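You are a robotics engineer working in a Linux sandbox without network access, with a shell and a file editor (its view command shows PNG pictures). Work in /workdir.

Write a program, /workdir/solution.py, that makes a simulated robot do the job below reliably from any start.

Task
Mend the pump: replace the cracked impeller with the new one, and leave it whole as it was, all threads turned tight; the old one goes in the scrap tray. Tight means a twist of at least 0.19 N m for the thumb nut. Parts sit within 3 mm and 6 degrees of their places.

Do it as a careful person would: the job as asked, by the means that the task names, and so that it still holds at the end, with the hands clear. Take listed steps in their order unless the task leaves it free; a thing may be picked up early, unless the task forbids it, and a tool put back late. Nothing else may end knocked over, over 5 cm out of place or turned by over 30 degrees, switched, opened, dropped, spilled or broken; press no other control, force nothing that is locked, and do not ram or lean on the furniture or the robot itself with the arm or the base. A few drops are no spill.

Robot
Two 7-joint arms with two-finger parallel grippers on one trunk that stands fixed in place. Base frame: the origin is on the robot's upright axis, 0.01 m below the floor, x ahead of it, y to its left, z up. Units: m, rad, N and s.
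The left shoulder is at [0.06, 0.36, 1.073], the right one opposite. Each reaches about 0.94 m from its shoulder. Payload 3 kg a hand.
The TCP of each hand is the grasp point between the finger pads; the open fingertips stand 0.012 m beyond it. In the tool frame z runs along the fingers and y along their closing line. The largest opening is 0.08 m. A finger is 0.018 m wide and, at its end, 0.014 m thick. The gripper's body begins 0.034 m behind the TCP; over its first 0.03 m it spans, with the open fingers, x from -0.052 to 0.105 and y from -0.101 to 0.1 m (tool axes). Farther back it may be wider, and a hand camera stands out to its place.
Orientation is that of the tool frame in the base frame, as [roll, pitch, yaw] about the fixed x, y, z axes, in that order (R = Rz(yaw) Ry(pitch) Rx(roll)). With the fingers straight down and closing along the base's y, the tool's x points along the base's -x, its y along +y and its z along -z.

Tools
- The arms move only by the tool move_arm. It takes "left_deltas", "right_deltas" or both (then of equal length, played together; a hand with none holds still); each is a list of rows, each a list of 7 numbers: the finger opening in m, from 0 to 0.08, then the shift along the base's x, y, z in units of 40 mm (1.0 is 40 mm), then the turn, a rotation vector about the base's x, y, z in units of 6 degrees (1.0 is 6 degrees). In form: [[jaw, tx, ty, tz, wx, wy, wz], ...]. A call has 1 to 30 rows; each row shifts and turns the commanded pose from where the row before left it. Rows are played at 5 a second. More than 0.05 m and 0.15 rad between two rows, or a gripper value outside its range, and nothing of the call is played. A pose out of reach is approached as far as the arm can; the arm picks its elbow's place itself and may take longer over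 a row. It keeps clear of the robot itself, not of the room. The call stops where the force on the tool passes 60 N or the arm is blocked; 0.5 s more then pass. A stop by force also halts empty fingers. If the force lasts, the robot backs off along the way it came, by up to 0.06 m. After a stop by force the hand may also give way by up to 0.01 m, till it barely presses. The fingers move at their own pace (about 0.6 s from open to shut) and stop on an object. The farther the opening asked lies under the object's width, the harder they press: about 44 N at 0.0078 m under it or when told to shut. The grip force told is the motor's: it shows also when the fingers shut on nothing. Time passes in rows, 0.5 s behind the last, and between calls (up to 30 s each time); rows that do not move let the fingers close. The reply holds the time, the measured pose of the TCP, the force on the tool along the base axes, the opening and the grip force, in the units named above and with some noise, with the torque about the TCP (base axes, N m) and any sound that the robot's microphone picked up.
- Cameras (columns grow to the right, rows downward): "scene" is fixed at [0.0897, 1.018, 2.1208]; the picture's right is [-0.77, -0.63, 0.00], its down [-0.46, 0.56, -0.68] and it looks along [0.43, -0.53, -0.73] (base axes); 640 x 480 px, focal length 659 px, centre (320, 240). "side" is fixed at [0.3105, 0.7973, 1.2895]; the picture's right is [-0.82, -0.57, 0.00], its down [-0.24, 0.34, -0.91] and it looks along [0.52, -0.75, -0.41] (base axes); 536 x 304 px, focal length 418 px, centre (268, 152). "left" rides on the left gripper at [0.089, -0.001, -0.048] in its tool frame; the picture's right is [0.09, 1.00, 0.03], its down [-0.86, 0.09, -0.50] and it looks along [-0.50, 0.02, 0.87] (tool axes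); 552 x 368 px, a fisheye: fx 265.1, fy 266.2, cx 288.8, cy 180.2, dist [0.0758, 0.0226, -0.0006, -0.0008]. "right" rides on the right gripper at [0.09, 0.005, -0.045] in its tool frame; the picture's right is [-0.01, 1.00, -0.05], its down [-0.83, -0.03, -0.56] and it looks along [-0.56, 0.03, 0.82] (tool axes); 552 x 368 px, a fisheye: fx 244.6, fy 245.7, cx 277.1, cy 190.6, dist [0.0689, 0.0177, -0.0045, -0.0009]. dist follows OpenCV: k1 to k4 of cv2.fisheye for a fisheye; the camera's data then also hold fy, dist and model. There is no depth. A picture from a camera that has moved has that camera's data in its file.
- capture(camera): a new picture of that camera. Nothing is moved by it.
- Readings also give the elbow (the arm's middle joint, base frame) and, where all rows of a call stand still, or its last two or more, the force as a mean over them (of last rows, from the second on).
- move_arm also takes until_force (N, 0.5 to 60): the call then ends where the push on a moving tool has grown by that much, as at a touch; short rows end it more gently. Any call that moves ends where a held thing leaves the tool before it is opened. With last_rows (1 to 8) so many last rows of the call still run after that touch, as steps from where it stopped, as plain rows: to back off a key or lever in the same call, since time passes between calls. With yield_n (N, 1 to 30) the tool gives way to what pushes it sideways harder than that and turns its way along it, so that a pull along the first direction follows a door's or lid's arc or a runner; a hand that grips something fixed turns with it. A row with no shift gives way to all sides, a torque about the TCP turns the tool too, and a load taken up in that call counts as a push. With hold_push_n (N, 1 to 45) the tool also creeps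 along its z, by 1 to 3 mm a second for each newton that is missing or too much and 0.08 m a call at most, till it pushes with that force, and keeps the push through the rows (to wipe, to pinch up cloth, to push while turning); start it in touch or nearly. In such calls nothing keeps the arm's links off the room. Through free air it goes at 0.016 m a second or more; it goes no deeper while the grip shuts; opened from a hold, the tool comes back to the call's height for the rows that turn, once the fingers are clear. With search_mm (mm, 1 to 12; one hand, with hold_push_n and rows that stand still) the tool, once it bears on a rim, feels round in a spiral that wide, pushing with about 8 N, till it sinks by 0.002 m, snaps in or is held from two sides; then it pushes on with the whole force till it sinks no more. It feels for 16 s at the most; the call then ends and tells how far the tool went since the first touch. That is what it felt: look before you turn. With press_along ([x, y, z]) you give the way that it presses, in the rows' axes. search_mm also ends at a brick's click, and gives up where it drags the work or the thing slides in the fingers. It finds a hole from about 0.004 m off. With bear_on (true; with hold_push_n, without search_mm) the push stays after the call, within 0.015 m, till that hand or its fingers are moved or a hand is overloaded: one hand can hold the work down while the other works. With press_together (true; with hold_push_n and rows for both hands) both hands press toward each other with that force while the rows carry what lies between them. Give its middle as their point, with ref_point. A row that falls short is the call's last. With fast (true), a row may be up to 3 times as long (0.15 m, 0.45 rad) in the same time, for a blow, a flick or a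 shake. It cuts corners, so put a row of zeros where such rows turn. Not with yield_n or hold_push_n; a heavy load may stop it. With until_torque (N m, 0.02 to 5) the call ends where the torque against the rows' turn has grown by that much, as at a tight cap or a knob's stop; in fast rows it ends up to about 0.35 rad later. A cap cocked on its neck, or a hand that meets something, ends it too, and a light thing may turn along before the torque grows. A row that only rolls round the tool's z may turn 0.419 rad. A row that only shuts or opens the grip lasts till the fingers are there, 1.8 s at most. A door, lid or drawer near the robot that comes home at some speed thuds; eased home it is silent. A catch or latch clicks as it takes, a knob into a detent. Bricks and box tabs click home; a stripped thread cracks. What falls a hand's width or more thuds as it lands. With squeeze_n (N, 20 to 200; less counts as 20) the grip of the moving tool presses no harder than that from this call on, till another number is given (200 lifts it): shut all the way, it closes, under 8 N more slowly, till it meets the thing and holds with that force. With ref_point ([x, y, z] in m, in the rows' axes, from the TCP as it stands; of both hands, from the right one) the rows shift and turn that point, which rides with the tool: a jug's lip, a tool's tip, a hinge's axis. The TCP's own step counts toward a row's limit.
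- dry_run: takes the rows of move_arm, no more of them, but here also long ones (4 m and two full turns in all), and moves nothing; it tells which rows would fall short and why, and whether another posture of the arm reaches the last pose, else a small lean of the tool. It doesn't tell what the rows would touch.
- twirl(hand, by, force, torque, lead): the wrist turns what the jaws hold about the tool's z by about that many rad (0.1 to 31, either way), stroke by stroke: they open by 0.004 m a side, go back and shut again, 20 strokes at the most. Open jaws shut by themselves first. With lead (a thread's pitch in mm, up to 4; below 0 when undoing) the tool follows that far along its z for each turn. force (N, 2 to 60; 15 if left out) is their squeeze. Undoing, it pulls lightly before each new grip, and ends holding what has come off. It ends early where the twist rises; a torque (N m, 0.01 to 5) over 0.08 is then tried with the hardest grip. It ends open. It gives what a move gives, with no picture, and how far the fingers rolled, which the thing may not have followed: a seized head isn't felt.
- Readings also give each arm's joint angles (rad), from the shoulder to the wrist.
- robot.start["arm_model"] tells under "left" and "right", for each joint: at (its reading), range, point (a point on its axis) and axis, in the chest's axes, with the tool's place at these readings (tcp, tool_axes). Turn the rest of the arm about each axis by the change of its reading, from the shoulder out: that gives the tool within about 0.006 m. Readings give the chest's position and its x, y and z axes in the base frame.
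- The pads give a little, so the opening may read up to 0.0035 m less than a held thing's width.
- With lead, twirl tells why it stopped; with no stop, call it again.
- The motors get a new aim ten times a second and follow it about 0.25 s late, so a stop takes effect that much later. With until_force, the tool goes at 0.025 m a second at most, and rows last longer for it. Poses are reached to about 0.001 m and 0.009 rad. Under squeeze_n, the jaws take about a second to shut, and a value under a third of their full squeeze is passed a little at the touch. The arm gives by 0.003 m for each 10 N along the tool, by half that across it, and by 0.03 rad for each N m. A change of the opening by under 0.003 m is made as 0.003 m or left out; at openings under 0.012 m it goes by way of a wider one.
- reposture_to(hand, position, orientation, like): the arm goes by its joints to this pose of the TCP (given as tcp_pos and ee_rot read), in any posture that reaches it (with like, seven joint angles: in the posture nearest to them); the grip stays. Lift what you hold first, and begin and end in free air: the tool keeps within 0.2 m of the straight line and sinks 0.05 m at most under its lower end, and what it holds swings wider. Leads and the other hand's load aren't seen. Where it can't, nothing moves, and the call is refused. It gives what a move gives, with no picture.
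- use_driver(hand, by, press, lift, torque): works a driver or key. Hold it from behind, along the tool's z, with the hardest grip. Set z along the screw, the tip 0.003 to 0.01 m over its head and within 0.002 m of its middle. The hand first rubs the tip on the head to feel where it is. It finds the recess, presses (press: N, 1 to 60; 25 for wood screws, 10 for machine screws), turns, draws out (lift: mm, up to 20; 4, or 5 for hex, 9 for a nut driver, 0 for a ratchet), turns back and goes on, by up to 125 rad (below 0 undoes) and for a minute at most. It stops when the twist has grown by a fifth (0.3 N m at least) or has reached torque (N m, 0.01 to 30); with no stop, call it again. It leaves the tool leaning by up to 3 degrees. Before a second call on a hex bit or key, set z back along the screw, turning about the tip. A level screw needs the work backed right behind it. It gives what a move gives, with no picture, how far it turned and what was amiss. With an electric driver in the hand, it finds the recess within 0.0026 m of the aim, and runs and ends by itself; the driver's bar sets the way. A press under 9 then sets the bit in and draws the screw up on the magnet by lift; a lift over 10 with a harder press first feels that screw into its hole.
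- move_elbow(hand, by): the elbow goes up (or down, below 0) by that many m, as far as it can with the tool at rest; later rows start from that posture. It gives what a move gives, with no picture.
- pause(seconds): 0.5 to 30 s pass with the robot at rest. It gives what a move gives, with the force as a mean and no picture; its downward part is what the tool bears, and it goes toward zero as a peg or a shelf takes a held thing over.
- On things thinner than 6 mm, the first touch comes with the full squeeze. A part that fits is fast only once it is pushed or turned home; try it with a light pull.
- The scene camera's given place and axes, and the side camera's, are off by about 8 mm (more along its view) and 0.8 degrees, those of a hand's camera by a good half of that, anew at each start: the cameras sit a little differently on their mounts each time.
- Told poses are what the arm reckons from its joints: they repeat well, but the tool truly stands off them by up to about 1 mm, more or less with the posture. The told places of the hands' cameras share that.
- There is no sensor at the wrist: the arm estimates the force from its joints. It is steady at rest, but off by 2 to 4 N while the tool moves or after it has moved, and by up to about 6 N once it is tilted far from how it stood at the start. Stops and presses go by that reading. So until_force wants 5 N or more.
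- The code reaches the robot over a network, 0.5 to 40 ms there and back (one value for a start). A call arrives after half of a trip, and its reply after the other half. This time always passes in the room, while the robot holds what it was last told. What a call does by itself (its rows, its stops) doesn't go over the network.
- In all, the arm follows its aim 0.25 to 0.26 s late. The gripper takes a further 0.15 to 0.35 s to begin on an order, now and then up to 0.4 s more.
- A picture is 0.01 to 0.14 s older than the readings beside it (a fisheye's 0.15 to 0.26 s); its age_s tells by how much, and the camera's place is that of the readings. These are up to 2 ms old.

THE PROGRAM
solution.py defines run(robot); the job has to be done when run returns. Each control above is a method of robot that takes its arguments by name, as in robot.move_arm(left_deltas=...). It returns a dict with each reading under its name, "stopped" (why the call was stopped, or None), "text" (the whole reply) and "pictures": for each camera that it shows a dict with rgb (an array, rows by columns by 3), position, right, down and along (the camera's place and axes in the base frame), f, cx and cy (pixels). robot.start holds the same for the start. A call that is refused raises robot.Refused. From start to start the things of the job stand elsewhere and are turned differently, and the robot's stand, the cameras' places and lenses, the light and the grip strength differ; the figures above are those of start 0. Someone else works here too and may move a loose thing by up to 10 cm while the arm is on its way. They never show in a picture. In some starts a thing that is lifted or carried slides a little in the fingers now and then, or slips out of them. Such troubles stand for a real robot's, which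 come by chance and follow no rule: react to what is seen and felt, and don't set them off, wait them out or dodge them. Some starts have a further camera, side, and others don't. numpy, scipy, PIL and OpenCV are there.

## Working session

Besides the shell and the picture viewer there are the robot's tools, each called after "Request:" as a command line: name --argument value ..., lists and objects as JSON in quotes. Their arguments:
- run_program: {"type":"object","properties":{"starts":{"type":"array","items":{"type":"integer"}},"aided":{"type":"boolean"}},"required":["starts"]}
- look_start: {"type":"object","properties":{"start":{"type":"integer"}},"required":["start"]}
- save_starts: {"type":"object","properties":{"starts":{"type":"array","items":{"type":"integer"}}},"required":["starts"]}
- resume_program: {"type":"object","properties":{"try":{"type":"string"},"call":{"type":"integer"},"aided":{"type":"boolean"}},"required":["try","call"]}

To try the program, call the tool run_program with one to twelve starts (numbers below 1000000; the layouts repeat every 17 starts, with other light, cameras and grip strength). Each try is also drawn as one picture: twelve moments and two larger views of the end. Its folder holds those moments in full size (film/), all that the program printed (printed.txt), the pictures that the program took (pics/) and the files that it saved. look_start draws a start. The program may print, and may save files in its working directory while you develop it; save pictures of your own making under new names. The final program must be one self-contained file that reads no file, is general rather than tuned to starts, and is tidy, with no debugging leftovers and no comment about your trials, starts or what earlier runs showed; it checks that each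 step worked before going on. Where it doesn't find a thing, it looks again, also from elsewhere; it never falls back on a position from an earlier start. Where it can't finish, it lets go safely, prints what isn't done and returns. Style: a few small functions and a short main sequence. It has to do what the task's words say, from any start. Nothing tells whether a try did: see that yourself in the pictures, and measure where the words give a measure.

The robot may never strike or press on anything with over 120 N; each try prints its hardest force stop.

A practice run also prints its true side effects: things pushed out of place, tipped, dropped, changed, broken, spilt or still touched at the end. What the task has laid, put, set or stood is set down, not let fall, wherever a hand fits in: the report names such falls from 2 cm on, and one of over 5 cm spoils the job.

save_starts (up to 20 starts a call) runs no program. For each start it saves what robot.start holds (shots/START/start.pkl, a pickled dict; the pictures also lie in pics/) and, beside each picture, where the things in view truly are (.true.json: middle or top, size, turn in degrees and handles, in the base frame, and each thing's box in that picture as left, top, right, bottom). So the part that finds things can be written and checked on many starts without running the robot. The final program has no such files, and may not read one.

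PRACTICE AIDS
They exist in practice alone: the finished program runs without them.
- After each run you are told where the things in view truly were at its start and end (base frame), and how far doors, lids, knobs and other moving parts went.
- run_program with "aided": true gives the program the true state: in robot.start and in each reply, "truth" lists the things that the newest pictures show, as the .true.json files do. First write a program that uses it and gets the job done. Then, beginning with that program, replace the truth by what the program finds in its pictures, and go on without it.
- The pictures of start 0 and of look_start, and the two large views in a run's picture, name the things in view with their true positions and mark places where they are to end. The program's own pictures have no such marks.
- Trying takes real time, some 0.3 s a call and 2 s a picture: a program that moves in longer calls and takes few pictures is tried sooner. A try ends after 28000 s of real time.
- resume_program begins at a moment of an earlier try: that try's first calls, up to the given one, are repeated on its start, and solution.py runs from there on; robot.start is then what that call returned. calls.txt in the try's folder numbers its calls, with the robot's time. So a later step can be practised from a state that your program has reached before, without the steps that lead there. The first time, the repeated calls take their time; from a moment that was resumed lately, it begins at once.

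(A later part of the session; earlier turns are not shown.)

Request:
run_program --starts '[0,1,2,3,4,5,7,8,10,12,13,16]' --aided true

```text
start 0: the program ran to its end; ended at 46 s after 35 calls; force stops 0; side effects: none; picture: runs/010_start0/film.png
truly, at the start (base frame, m): drain pump middle [0.82, 0.305, 0.81], turned -104.0 degrees; new impeller middle [0.767, 0.035, 0.779], turned -75.0 degrees; pump cover middle [0.815, 0.306, 0.859], turned -104.0 degrees; thumb nut middle [0.828, 0.357, 0.854], turned -104.0 degrees; thumb nut middle [0.802, 0.256, 0.854], turned -104.0 degrees; scrap tray top [0.869, -0.025, 0.765], turned 166.0 degrees
truly, at the end (base frame, m): drain pump middle [0.82, 0.305, 0.81], turned -104.0 degrees; new impeller middle [0.767, 0.035, 0.779], turned -75.0 degrees; pump cover middle [0.815, 0.306, 0.859], turned -104.0 degrees; thumb nut middle [0.828, 0.357, 0.854], turned -104.0 degrees; thumb nut middle [0.802, 0.256, 0.854], turned -104.0 degrees; scrap tray top [0.869, -0.025, 0.765], turned 166.0 degrees; scrap tray middle [0.869, -0.025, 0.773], turned 166.0 degrees; blue work board middle [0.8, 0.18, 0.756], turned -85.0 degrees; drain pump leaflet middle [1.086, 0.19, 0.884], turned -88.0 degrees

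start 1: the program ran to its end; ended at 34 s after 33 calls; force stops 0; side effects: none; picture: runs/010_start1/film.png
truly, at the start (base frame, m): drain pump middle [0.704, 0.273, 0.847], turned -51.0 degrees; new impeller middle [0.649, 0.066, 0.816], turned 11.0 degrees; pump cover middle [0.7, 0.269, 0.896], turned -51.0 degrees; thumb nut middle [0.667, 0.31, 0.891], turned -51.0 degrees; thumb nut middle [0.732, 0.228, 0.891], turned -51.0 degrees; scrap tray top [0.748, 0.051, 0.802], turned -86.0 degrees; scrap tray middle [0.748, 0.051, 0.811], turned -86.0 degrees; blue work board middle [0.676, 0.241, 0.794], turned -80.0 degrees
truly, at the end (base frame, m): drain pump middle [0.704, 0.273, 0.847], turned -51.0 degrees; new impeller middle [0.649, 0.066, 0.816], turned 11.0 degrees; pump cover middle [0.7, 0.269, 0.896], turned -51.0 degrees; thumb nut middle [0.667, 0.31, 0.891], turned -51.0 degrees; thumb nut middle [0.732, 0.228, 0.891], turned -51.0 degrees; scrap tray top [0.748, 0.051, 0.802], turned -86.0 degrees; scrap tray middle [0.748, 0.051, 0.811], turned -86.0 degrees; blue work board middle [0.676, 0.241, 0.794], turned -80.0 degrees; drain pump leaflet middle [0.927, 0.389, 0.922], turned -81.0 degrees

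start 2: the program ran to its end; ended at 38 s after 33 calls; force stops 0; side effects: none; picture: runs/010_start2/film.png
truly, at the start (base frame, m): drain pump middle [0.804, 0.262, 0.837], turned -119.0 degrees; new impeller middle [0.655, 0.153, 0.796], turned 49.0 degrees; pump cover middle [0.8, 0.264, 0.886], turned -119.0 degrees; thumb nut middle [0.823, 0.307, 0.881], turned -119.0 degrees; thumb nut middle [0.776, 0.221, 0.881], turned -119.0 degrees; scrap tray top [0.91, 0.036, 0.792], turned 116.0 degrees
truly, at the end (base frame, m): drain pump middle [0.804, 0.262, 0.837], turned -119.0 degrees; new impeller middle [0.655, 0.153, 0.796], turned 49.0 degrees; pump cover middle [0.8, 0.264, 0.886], turned -119.0 degrees; thumb nut middle [0.823, 0.307, 0.881], turned -119.0 degrees; thumb nut middle [0.776, 0.221, 0.881], turned -119.0 degrees; scrap tray top [0.91, 0.036, 0.792], turned 116.0 degrees; scrap tray middle [0.91, 0.036, 0.8], turned 116.0 degrees; blue work board middle [0.811, 0.233, 0.783], turned -78.0 degrees; drain pump leaflet middle [1.148, 0.201, 0.911], turned -89.0 degrees

start 3: the program ran to its end; ended at 44 s after 35 calls; force stops 0; side effects: none; picture: runs/010_start3/film.png
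truly, at the start (base frame, m): drain pump middle [0.794, 0.102, 0.865], turned -129.0 degrees; new impeller middle [0.634, 0.001, 0.83], turned -56.0 degrees; pump cover middle [0.79, 0.105, 0.917], turned -129.0 degrees; thumb nut middle [0.824, 0.147, 0.911], turned -129.0 degrees; thumb nut middle [0.756, 0.063, 0.911], turned -129.0 degrees; scrap tray top [0.822, -0.082, 0.817], turned -69.0 degrees; scrap tray middle [0.822, -0.082, 0.826], turned -69.0 degrees
truly, at the end (base frame, m): drain pump middle [0.794, 0.102, 0.865], turned -129.0 degrees; new impeller middle [0.634, 0.001, 0.83], turned -56.0 degrees; pump cover middle [0.79, 0.105, 0.917], turned -129.0 degrees; thumb nut middle [0.824, 0.147, 0.911], turned -129.0 degrees; thumb nut middle [0.756, 0.063, 0.911], turned -129.0 degrees; scrap tray top [0.822, -0.082, 0.817], turned -69.0 degrees; scrap tray middle [0.822, -0.082, 0.826], turned -69.0 degrees; blue work board middle [0.784, 0.138, 0.809], turned -93.0 degrees; drain pump leaflet middle [1.11, 0.126, 0.937], turned -90.0 degrees

start 4: the program ran to its end; ended at 41 s after 35 calls; force stops 0; side effects: none; picture: runs/010_start4/film.png
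truly, at the start (base frame, m): drain pump middle [0.793, 0.087, 0.828], turned -70.0 degrees; new impeller middle [0.745, -0.125, 0.796], turned 33.0 degrees; pump cover middle [0.788, 0.085, 0.878], turned -70.0 degrees; thumb nut middle [0.77, 0.133, 0.873], turned -70.0 degrees; thumb nut middle [0.805, 0.038, 0.873], turned -70.0 degrees; scrap tray top [0.841, -0.166, 0.782], turned -92.0 degrees; scrap tray middle [0.841, -0.166, 0.79], turned -92.0 degrees
truly, at the end (base frame, m): drain pump middle [0.793, 0.087, 0.828], turned -70.0 degrees; new impeller middle [0.745, -0.125, 0.796], turned 33.0 degrees; pump cover middle [0.788, 0.085, 0.878], turned -70.0 degrees; thumb nut middle [0.77, 0.133, 0.873], turned -70.0 degrees; thumb nut middle [0.805, 0.038, 0.873], turned -70.0 degrees; cracked impeller middle [0.788, 0.085, 0.856], turned -70.0 degrees; scrap tray top [0.841, -0.166, 0.782], turned -92.0 degrees; scrap tray middle [0.841, -0.166, 0.79], turned -92.0 degrees; blue work board middle [0.812, 0.032, 0.773], turned -94.0 degrees; drain pump leaflet middle [1.091, 0.116, 0.901], turned -94.0 degrees

start 5: the program ran to its end; ended at 42 s after 35 calls; force stops 0; side effects: none; picture: runs/010_start5/film.png
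truly, at the start (base frame, m): drain pump middle [0.765, 0.057, 0.853], turned -113.0 degrees; new impeller middle [0.608, -0.065, 0.822], turned 151.0 degrees; pump cover middle [0.76, 0.059, 0.902], turned -113.0 degrees; thumb nut middle [0.78, 0.107, 0.896], turned -113.0 degrees; thumb nut middle [0.739, 0.012, 0.896], turned -113.0 degrees; scrap tray top [0.759, -0.205, 0.809], turned 56.0 degrees; scrap tray middle [0.759, -0.205, 0.818], turned 56.0 degrees; blue work board middle [0.747, -0.023, 0.8], turned -100.0 degrees
truly, at the end (base frame, m): drain pump middle [0.765, 0.057, 0.853], turned -113.0 degrees; new impeller middle [0.608, -0.065, 0.822], turned 151.0 degrees; pump cover middle [0.76, 0.059, 0.902], turned -113.0 degrees; thumb nut middle [0.78, 0.107, 0.896], turned -113.0 degrees; thumb nut middle [0.739, 0.012, 0.896], turned -113.0 degrees; cracked impeller middle [0.76, 0.059, 0.88], turned -113.0 degrees; scrap tray top [0.759, -0.205, 0.809], turned 56.0 degrees; scrap tray middle [0.759, -0.205, 0.818], turned 56.0 degrees; blue work board middle [0.747, -0.023, 0.8], turned -100.0 degrees; drain pump leaflet middle [1.037, -0.086, 0.928], turned -97.0 degrees

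start 7: the program ran to its end; ended at 38 s after 33 calls; force stops 0; side effects: none; picture: runs/010_start7/film.png
truly, at the start (base frame, m): drain pump middle [0.794, 0.323, 0.802], turned -101.0 degrees; new impeller middle [0.653, 0.006, 0.76], turned -162.0 degrees; pump cover middle [0.788, 0.324, 0.853], turned -101.0 degrees; thumb nut middle [0.799, 0.38, 0.848], turned -101.0 degrees; thumb nut middle [0.778, 0.269, 0.848], turned -101.0 degrees; scrap tray top [0.831, 0.13, 0.756], turned 15.0 degrees
truly, at the end (base frame, m): drain pump middle [0.794, 0.323, 0.802], turned -101.0 degrees; new impeller middle [0.653, 0.006, 0.76], turned -162.0 degrees; pump cover middle [0.788, 0.324, 0.853], turned -101.0 degrees; thumb nut middle [0.799, 0.38, 0.848], turned -101.0 degrees; thumb nut middle [0.778, 0.269, 0.848], turned -101.0 degrees; scrap tray top [0.831, 0.13, 0.756], turned 15.0 degrees; scrap tray middle [0.831, 0.13, 0.765], turned 15.0 degrees; blue work board middle [0.813, 0.171, 0.746], turned -86.0 degrees; drain pump leaflet middle [1.121, 0.23, 0.874], turned -82.0 degrees

start 8: the program ran to its end; ended at 40 s after 33 calls; force stops 0; side effects: none; picture: runs/010_start8/film.png
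truly, at the start (base frame, m): drain pump middle [0.787, -0.102, 0.844], turned -65.0 degrees; new impeller middle [0.692, -0.247, 0.812], turned -80.0 degrees; pump cover middle [0.782, -0.105, 0.893], turned -65.0 degrees; thumb nut middle [0.759, -0.055, 0.888], turned -65.0 degrees; thumb nut middle [0.805, -0.155, 0.888], turned -65.0 degrees; scrap tray top [0.812, -0.29, 0.797], turned 50.0 degrees; blue work board middle [0.795, -0.08, 0.789], turned -99.0 degrees
truly, at the end (base frame, m): drain pump middle [0.787, -0.102, 0.844], turned -65.0 degrees; new impeller middle [0.692, -0.247, 0.812], turned -80.0 degrees; pump cover middle [0.782, -0.105, 0.893], turned -65.0 degrees; thumb nut middle [0.759, -0.055, 0.888], turned -65.0 degrees; thumb nut middle [0.805, -0.155, 0.888], turned -65.0 degrees; scrap tray top [0.812, -0.29, 0.797], turned 50.0 degrees; scrap tray middle [0.812, -0.29, 0.805], turned 50.0 degrees; blue work board middle [0.795, -0.08, 0.789], turned -99.0 degrees; drain pump leaflet middle [1.076, -0.098, 0.917], turned -98.0 degrees

start 10: the program ran to its end; ended at 38 s after 33 calls; force stops 0; side effects: none; picture: runs/010_start10/film.png
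truly, at the start (base frame, m): drain pump middle [0.809, -0.068, 0.786], turned -60.0 degrees; new impeller middle [0.74, -0.265, 0.756], turned 158.0 degrees; pump cover middle [0.804, -0.071, 0.835], turned -60.0 degrees; thumb nut middle [0.78, -0.028, 0.83], turned -60.0 degrees; thumb nut middle [0.829, -0.114, 0.83], turned -60.0 degrees; scrap tray top [0.94, -0.296, 0.742], turned -157.0 degrees; orange t-shirt middle [0.839, 0.335, 0.764], its own corners (two of the hem, then the upper outer ends) [[0.862, 0.258, 0.733], [0.837, 0.327, 0.733], [0.924, 0.405, 0.733], [0.777, 0.264, 0.733]], the middle of its top edge [0.842, 0.422, 0.737], 20% lying open
truly, at the end (base frame, m): drain pump middle [0.809, -0.068, 0.786], turned -60.0 degrees; new impeller middle [0.74, -0.265, 0.756], turned 158.0 degrees; pump cover middle [0.804, -0.071, 0.835], turned -60.0 degrees; thumb nut middle [0.78, -0.028, 0.83], turned -60.0 degrees; thumb nut middle [0.829, -0.114, 0.83], turned -60.0 degrees; scrap tray top [0.94, -0.296, 0.742], turned -157.0 degrees; scrap tray middle [0.94, -0.296, 0.75], turned -157.0 degrees; blue work board middle [0.823, -0.142, 0.733], turned -76.0 degrees; drain pump leaflet middle [1.099, -0.047, 0.861], turned -75.0 degrees

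start 12: the program ran to its end; ended at 35 s after 33 calls; force stops 0; side effects: none; picture: runs/010_start12/film.png
truly, at the start (base frame, m): drain pump middle [0.668, 0.273, 0.862], turned -59.0 degrees; new impeller middle [0.586, 0.038, 0.825], turned 133.0 degrees; pump cover middle [0.662, 0.27, 0.913], turned -59.0 degrees; thumb nut middle [0.633, 0.319, 0.908], turned -59.0 degrees; thumb nut middle [0.692, 0.222, 0.908], turned -59.0 degrees; scrap tray top [0.809, 0.085, 0.815], turned -95.0 degrees; scrap tray middle [0.809, 0.085, 0.824], turned -95.0 degrees; blue work board middle [0.701, 0.246, 0.806], turned -76.0 degrees
truly, at the end (base frame, m): drain pump middle [0.668, 0.273, 0.862], turned -59.0 degrees; new impeller middle [0.586, 0.038, 0.825], turned 133.0 degrees; pump cover middle [0.662, 0.27, 0.913], turned -59.0 degrees; thumb nut middle [0.633, 0.319, 0.908], turned -59.0 degrees; thumb nut middle [0.692, 0.222, 0.908], turned -59.0 degrees; scrap tray top [0.809, 0.085, 0.815], turned -95.0 degrees; scrap tray middle [0.809, 0.085, 0.824], turned -95.0 degrees; blue work board middle [0.701, 0.246, 0.806], turned -76.0 degrees; drain pump leaflet middle [0.965, 0.347, 0.933], turned -78.0 degrees

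start 13: the program ran to its end; ended at 44 s after 35 calls; force stops 0; side effects: none; picture: runs/010_start13/film.png
truly, at the start (base frame, m): drain pump middle [0.809, 0.178, 0.785], turned -100.0 degrees; new impeller middle [0.678, -0.023, 0.753], turned 137.0 degrees; pump cover middle [0.803, 0.179, 0.835], turned -100.0 degrees; thumb nut middle [0.813, 0.233, 0.83], turned -100.0 degrees; thumb nut middle [0.794, 0.125, 0.83], turned -100.0 degrees; cracked impeller middle [0.803, 0.179, 0.813], turned -100.0 degrees; scrap tray top [0.838, -0.126, 0.739], turned -128.0 degrees
truly, at the end (base frame, m): drain pump middle [0.809, 0.178, 0.785], turned -100.0 degrees; new impeller middle [0.678, -0.023, 0.753], turned 137.0 degrees; pump cover middle [0.803, 0.179, 0.835], turned -100.0 degrees; thumb nut middle [0.813, 0.233, 0.83], turned -100.0 degrees; thumb nut middle [0.794, 0.125, 0.83], turned -100.0 degrees; cracked impeller middle [0.803, 0.179, 0.813], turned -100.0 degrees; scrap tray top [0.838, -0.126, 0.739], turned -128.0 degrees; scrap tray middle [0.838, -0.126, 0.748], turned -128.0 degrees; blue work board middle [0.817, 0.067, 0.73], turned -99.0 degrees; drain pump leaflet middle [1.098, -0.028, 0.858], turned -103.0 degrees

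start 16: the program ran to its end; ended at 44 s after 35 calls; force stops 0; side effects: none; picture: runs/010_start16/film.png
truly, at the start (base frame, m): drain pump middle [0.855, 0.247, 0.766], turned -98.0 degrees; new impeller middle [0.722, 0.124, 0.734], turned 91.0 degrees; pump cover middle [0.85, 0.247, 0.817], turned -98.0 degrees; thumb nut middle [0.857, 0.297, 0.812], turned -98.0 degrees; thumb nut middle [0.843, 0.198, 0.812], turned -98.0 degrees; scrap tray top [0.886, -0.064, 0.72], turned -152.0 degrees
truly, at the end (base frame, m): drain pump middle [0.855, 0.247, 0.766], turned -98.0 degrees; new impeller middle [0.722, 0.124, 0.734], turned 91.0 degrees; pump cover middle [0.85, 0.247, 0.817], turned -98.0 degrees; thumb nut middle [0.857, 0.297, 0.812], turned -98.0 degrees; thumb nut middle [0.843, 0.198, 0.812], turned -98.0 degrees; scrap tray top [0.886, -0.064, 0.72], turned -152.0 degrees; scrap tray middle [0.886, -0.064, 0.729], turned -152.0 degrees; blue work board middle [0.853, 0.131, 0.711], turned -96.0 degrees; drain pump leaflet middle [1.163, -0.013, 0.839], turned -85.0 degrees
```

```bash
cd /workdir && cat dev/p1_motion.py && ls dev runs runs/010_start1
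```

```text
"""Replace a pump's cracked impeller: nuts off, cover off, swap, cover on, nuts tight.

A pose is [x, y, z, tilt about x, tilt about y, yaw]: first the yaw, then the tilt.
A hand with no tilt points straight down; at yaw 0 its camera is on the robot's side.
"""
from itertools import combinations, product

import cv2
import numpy as np
from scipy.optimize import least_squares
from scipy.spatial.transform import Rotation

UP = np.array([0.0, 0.0, 1.0])
FINGERS_DOWN = np.diag([-1.0, 1.0, -1.0])
FINGERTIP = 0.012
WIDE_OPEN = 0.08
WRIST_BACK, WRIST_ASIDE, ARM_LENGTH = 0.207, 0.088, 0.719


class Trouble(Exception):
    """A step cannot be completed."""


# ---------------------------------------------------------------- poses

def pose_at(point, yaw=0.0, tilt=(0.0, 0.0)):
    return np.array([*point[:3], *tilt[:2], yaw], float)


def raised(pose, height):
    return pose + [0, 0, height, 0, 0, 0]


def heading(yaw):
    return np.array([np.cos(yaw), np.sin(yaw), 0.0])


def wrap(angle, period=2 * np.pi):
    return (angle + period / 2) % period - period / 2


def axes_of(pose):
    """Rotation matrix of a pose, or of a stack of poses."""
    turn = pose[..., 3:6]
    return (Rotation.from_rotvec(turn * [1, 1, 0]) * Rotation.from_rotvec(turn * UP)).as_matrix()


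def pose_from(point, axes):
    swing = np.cross(UP, axes[:, 2])
    sine = np.linalg.norm(swing)
    tilt = (swing / sine if sine > 1e-9 else heading(0)) * np.arctan2(sine, axes[2, 2])
    rest = Rotation.from_rotvec(-tilt).as_matrix() @ axes
    return pose_at(point, np.arctan2(rest[1, 0], rest[0, 0]), tilt)


def compose(outer, inner):
    axes = axes_of(outer)
    return pose_from(outer[:3] + axes @ inner[:3], axes @ axes_of(inner))


def inverse(pose):
    axes = axes_of(pose).T
    return pose_from(-axes @ pose[:3], axes)


def tilt_of(pose):
    return np.hypot(pose[3], pose[4])


def apart(a, b):
    """Level distance between two points or poses."""
    return np.hypot(a[0] - b[0], a[1] - b[1])


# ---------------------------------------------------------------- one arm

class Arm:
    def __init__(self, robot, side):
        self.robot, self.side = robot, side
        model = robot.start["arm_model"][side]
        self.shoulder = np.add(robot.start["chest position"], model["point"][0])
        self.mid_roll = np.mean(model["range"][6]) * np.sign(model["axis"][6][2])
        self.mount = np.zeros(6)
        self.reply = robot.start
        self.aim = self.pose
        self.jaw = WIDE_OPEN

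    def read(self, name):
        return np.array(self.reply[f"{self.side}_{name}"])

    @property
    def pose(self):
        axes = Rotation.from_euler("xyz", self.read("ee_rot")).as_matrix() @ FINGERS_DOWN
        return self.unwound(pose_from(self.read("tcp_pos"), axes))

    def bearing(self, point):
        return np.arctan2(point[1] - self.shoulder[1], point[0] - self.shoulder[0])

    def roll(self, pose):
        """How far the last joint is from the middle of its range."""
        return wrap(pose[5] - self.bearing(pose) - self.mid_roll)

    def unwound(self, pose):
        return pose_at(pose, self.bearing(pose) + self.mid_roll + self.roll(pose), pose[3:5])

    def wrist(self, pose):
        back = axes_of(pose)[:, 2]
        flange = pose[:3] + WRIST_BACK * back
        inward = np.cross(back, np.cross(self.shoulder - flange, back))
        return flange + WRIST_ASIDE * inward / np.linalg.norm(inward)

    def slack(self, pose):
        """Reach that is left at this pose."""
        return ARM_LENGTH - np.linalg.norm(self.wrist(pose) - self.shoulder)

    def play(self, stops, **options):
        """Run through (jaw, pose) stops, a row each. Tells whether it was stopped early."""
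        for first in range(0, len(stops), 30):
            rows = []
            for jaw, pose in stops[first:first + 30]:
                shift = np.round(pose[:3], 4) - np.round(self.aim[:3], 4)
                turn = Rotation.from_matrix(axes_of(pose) @ axes_of(self.aim).T).as_rotvec()
                rows.append([float(v) for v in (jaw, *shift / 0.04, *turn / np.radians(6))])
                self.jaw, self.aim = jaw, pose
            self.reply = self.robot.move_arm(**{f"{self.side}_deltas": rows}, **options)
            if self.reply["stopped"] or "out of reach" in self.reply["text"]:
                self.aim = self.pose
                return True
        return False

    def line(self, start, goal, step, turn=0.13):
        change = goal - start
        rows = max(np.linalg.norm(change[:3]) / step, np.linalg.norm(change[3:]) / turn, 1)
        return [(self.jaw, pose) for pose in np.linspace(start, goal, int(np.ceil(rows)) + 1)[1:]]

    def move(self, *goals, step=0.04, **options):
        corners = [self.aim] + [self.unwound(goal) for goal in goals]
        return self.play([stop for a, b in zip(corners, corners[1:]) for stop in self.line(a, b, step)], **options)

    def rest(self, rows=1, **options):
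        return self.play([(self.jaw, self.aim)] * rows, **options)

    def grip(self, jaw, **options):
        self.play([(jaw, self.aim)], **options)
dev:
base.py
list.py
mont.py
p1_motion.py

runs:
003_start1
004_start1
005_start0
005_start11
005_start13
005_start6
006_start1
006_start11
007_start1
007_start11
008_start1
009_start1
010_start0
010_start1
010_start10
010_start12
010_start13
010_start16
010_start2
010_start3
010_start4
010_start5
010_start7
010_start8

runs/010_start1:
calls.txt
film
film.png
imp0.pkl
imp1.pkl
imp2.pkl
log.txt
pics
printed.txt
pump0.pkl
pump1.pkl
pump2.pkl
pump3.pkl
solution.py
survey_left.pkl
survey_right.pkl
survey_scene.pkl
tray0.pkl
```

```bash
cd /workdir && cat solution.py | sed -n '/^def run/,$p' ; cat dev/mont.py; cat runs/010_start1/log.txt | head -60
```

```text
def run(robot):
    arms=[Arm(robot,'left'),Arm(robot,'right')]
    for a in sorted(arms,key=lambda a:abs(a.aim[1])):
        a.move(pose_at([0.60,0.24*np.sign(a.shoulder[1]),1.16]))
    for a in arms: r=snap(a,'survey_'+a.side)
    r=snap(a,'survey_scene','scene')
    cov=things(r,'pump cover')[0]; c=np.array([*cov['centre'][:2],cov['foot_top_z'][1]]); n=np.radians(cov['yaw']+90)
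    a,b=sorted(arms,key=lambda a:apart(a.shoulder,c))
    park=lambda a:a.move(pose_at([0.42,0.48*np.sign(a.shoulder[1]),1.16]))
    park(b)
    s=np.sign(a.mid_roll)
    for k,(y,h) in enumerate([(0.2,0.11),(-0.8,0.06),(1.2,0.06),(2.2,0.09)]):
        if a.move(clip(a,pose_at(c+h*UP,n+s*y))): print('STOP',a.reply['text'],file=LOG)
        r=snap(a,'pump%d'%k)
    i=np.array(things(r,'new impeller')[0]['centre']); t=np.array([x for x in things(r,'scrap tray') if 'top' in x][0]['top'])
    for name,p in (('imp',i),('tray',t)):
        h=min(arms,key=lambda a:apart(a.shoulder,p))
        if h is not a:
            a.move(pose_at([*a.aim[:2],1.12],a.aim[5])); park(a); a=h
        s=np.sign(a.mid_roll)
        for k,y in enumerate([0,1.3,-1.0] if name=='imp' else [0]):
            if a.move(clip(a,pose_at([*p[:2],c[2]+0.025],a.bearing(p)+s*y))): print('STOP',a.reply['text'],file=LOG)
            r=snap(a,'%s%d'%(name,k))
            print('   ',things(r,'new impeller'),file=LOG)
import sys,pickle,numpy as np,cv2
from PIL import Image
def load(f):
    if f.endswith('.pkl'): return pickle.load(open(f,'rb'))['pic']['rgb']
    return np.array(Image.open(f).convert('RGB'))
def grid(ims,cols):
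    h=max(i.shape[0] for i in ims); w=max(i.shape[1] for i in ims)
    ims=[np.pad(i,((0,h-i.shape[0]),(0,w-i.shape[1]),(0,0))) for i in ims]
    while len(ims)%cols: ims.append(ims[0]*0)
    return np.vstack([np.hstack(ims[i:i+cols]) for i in range(0,len(ims),cols)])
if __name__=='__main__':
    out,cols,scale=sys.argv[1],int(sys.argv[2]),float(sys.argv[3])
    ims=[cv2.resize(load(f),None,fx=abs(scale),fy=abs(scale),interpolation=cv2.INTER_CUBIC if abs(scale)>=1 else cv2.INTER_AREA) for f in sys.argv[4:]]
    if scale<0: ims=[i[::-1,::-1] for i in ims]
    Image.fromarray(grid(ims,cols)).save(out)
survey_left left [6.00e-01 2.40e-01 1.16e+00 0.00e+00 0.00e+00 1.00e-03] [-0.0005  0.0001 -0.0001  0.0004  0.      0.0006] slack 0.169 [ 0.084 -0.031  0.133  1.876  0.003  1.295  0.215] [-1.5 -0.4 -0.6]
survey_right right [ 6.00e-01 -2.40e-01  1.16e+00  1.00e-03  0.00e+00  0.00e+00] [-0.0002  0.     -0.0001  0.0006  0.      0.0004] slack 0.169 [ 0.257 -0.03  -0.038  1.874 -0.002  1.297  0.22 ] [-0.3 -1.5 -0.6]
survey_scene right [ 6.00e-01 -2.40e-01  1.16e+00  1.00e-03  0.00e+00  0.00e+00] [-0.0002  0.     -0.0001  0.0006  0.      0.0004] slack 0.169 [ 0.257 -0.03  -0.038  1.874 -0.002  1.297  0.22 ] [-0.3 -1.4 -0.5]
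pump0 left [ 7.000e-01  2.690e-01  1.025e+00 -5.000e-03  1.000e-03  4.810e-01] [-0.0004  0.0002 -0.0002 -0.0046  0.001  -0.0001] slack 0.139 [ 0.073  0.335  0.075  1.738 -0.023  1.07   0.635] [-0.9  0.5  0.1]
pump1 left [ 0.7    0.269  0.975  0.002 -0.002  1.477] [-0.0003 -0.0002 -0.0002  0.0018 -0.0018 -0.0041] slack 0.151 [ 0.194  0.389 -0.058  1.792  0.024  0.96   1.602] [-2.3  0.1 -1. ]
pump2 left [ 0.7    0.269  0.975  0.    -0.003 -0.52 ] [-0.0005 -0.0001  0.0001  0.0004 -0.0025 -0.0003] slack 0.151 [-0.049  0.394  0.213  1.792 -0.099  0.962 -0.314] [-1.1 -0.3 -1.1]
pump3 left [ 0.7    0.269  1.005  0.002 -0.003 -1.521] [-0.0003  0.      0.0003  0.0022 -0.0035 -0.0013] slack 0.144 [-0.171  0.372  0.353  1.765 -0.148  1.028 -1.285] [-0.4  2.4 -2.6]
imp0 left [ 0.649  0.066  0.94   0.001 -0.001 -0.465] [-0.0003  0.      0.0001  0.0014 -0.0007 -0.0014] slack 0.144 [ 0.234  0.482  0.258  1.761 -0.152  0.916  0.094] [-1.   0.4 -1.4]
    [{'name': 'new impeller', 'centre': [0.649, 0.066, 0.816], 'size': [0.055, 0.055, 0.036], 'yaw': 11.0, 'tilt': 0, 'foot_top_z': [0.798, 0.834]}]
imp1 left [ 6.490e-01  6.600e-02  9.400e-01  1.000e-03  1.000e-03 -1.765e+00] [ 0.     -0.0002  0.0003  0.0013  0.0014 -0.0014] slack 0.143 [ 0.056  0.518  0.466  1.751 -0.281  0.941 -1.127] [-0.4  0.4  0.4]
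    [{'name': 'new impeller', 'centre': [0.649, 0.066, 0.816], 'size': [0.055, 0.055, 0.036], 'yaw': 11.0, 'tilt': 0, 'foot_top_z': [0.798, 0.834]}]
imp2 left [ 0.649  0.066  0.94  -0.002 -0.004  0.531] [-0.0003 -0.0002  0.0001 -0.0021 -0.0035 -0.0062] slack 0.145 [ 0.386  0.468  0.087  1.766 -0.049  0.904  1.025] [ 1.   1.2 -1.8]
    [{'name': 'new impeller', 'centre': [0.649, 0.066, 0.816], 'size': [0.055, 0.055, 0.036], 'yaw': 11.0, 'tilt': 0, 'foot_top_z': [0.798, 0.834]}]
tray0 left [ 0.747  0.052  0.94   0.002  0.001 -0.425] [-0.0008  0.0005 -0.0003  0.0023  0.0012 -0.0022] slack 0.049 [ 0.258  0.808  0.248  1.215 -0.197  1.143  0.091] [-0.6  1.  -1.2]
    [{'name': 'new impeller', 'centre': [0.649, 0.066, 0.816], 'size': [0.055, 0.055, 0.036], 'yaw': 11.0, 'tilt': 0, 'foot_top_z': [0.798, 0.834]}]
```

```bash
cd /workdir && python dev/mont.py v/a.png 3 -1 runs/010_start{0,2,3,4}/survey_{left,right}.pkl runs/010_start7/survey_{left,right}.pkl runs/010_start10/survey_{left,right}.pkl && python dev/mont.py v/b.png 4 -0.9 runs/010_start{0,2,4,10}/pump{0,1,2,3}.pkl
```

```text
(no output)
```

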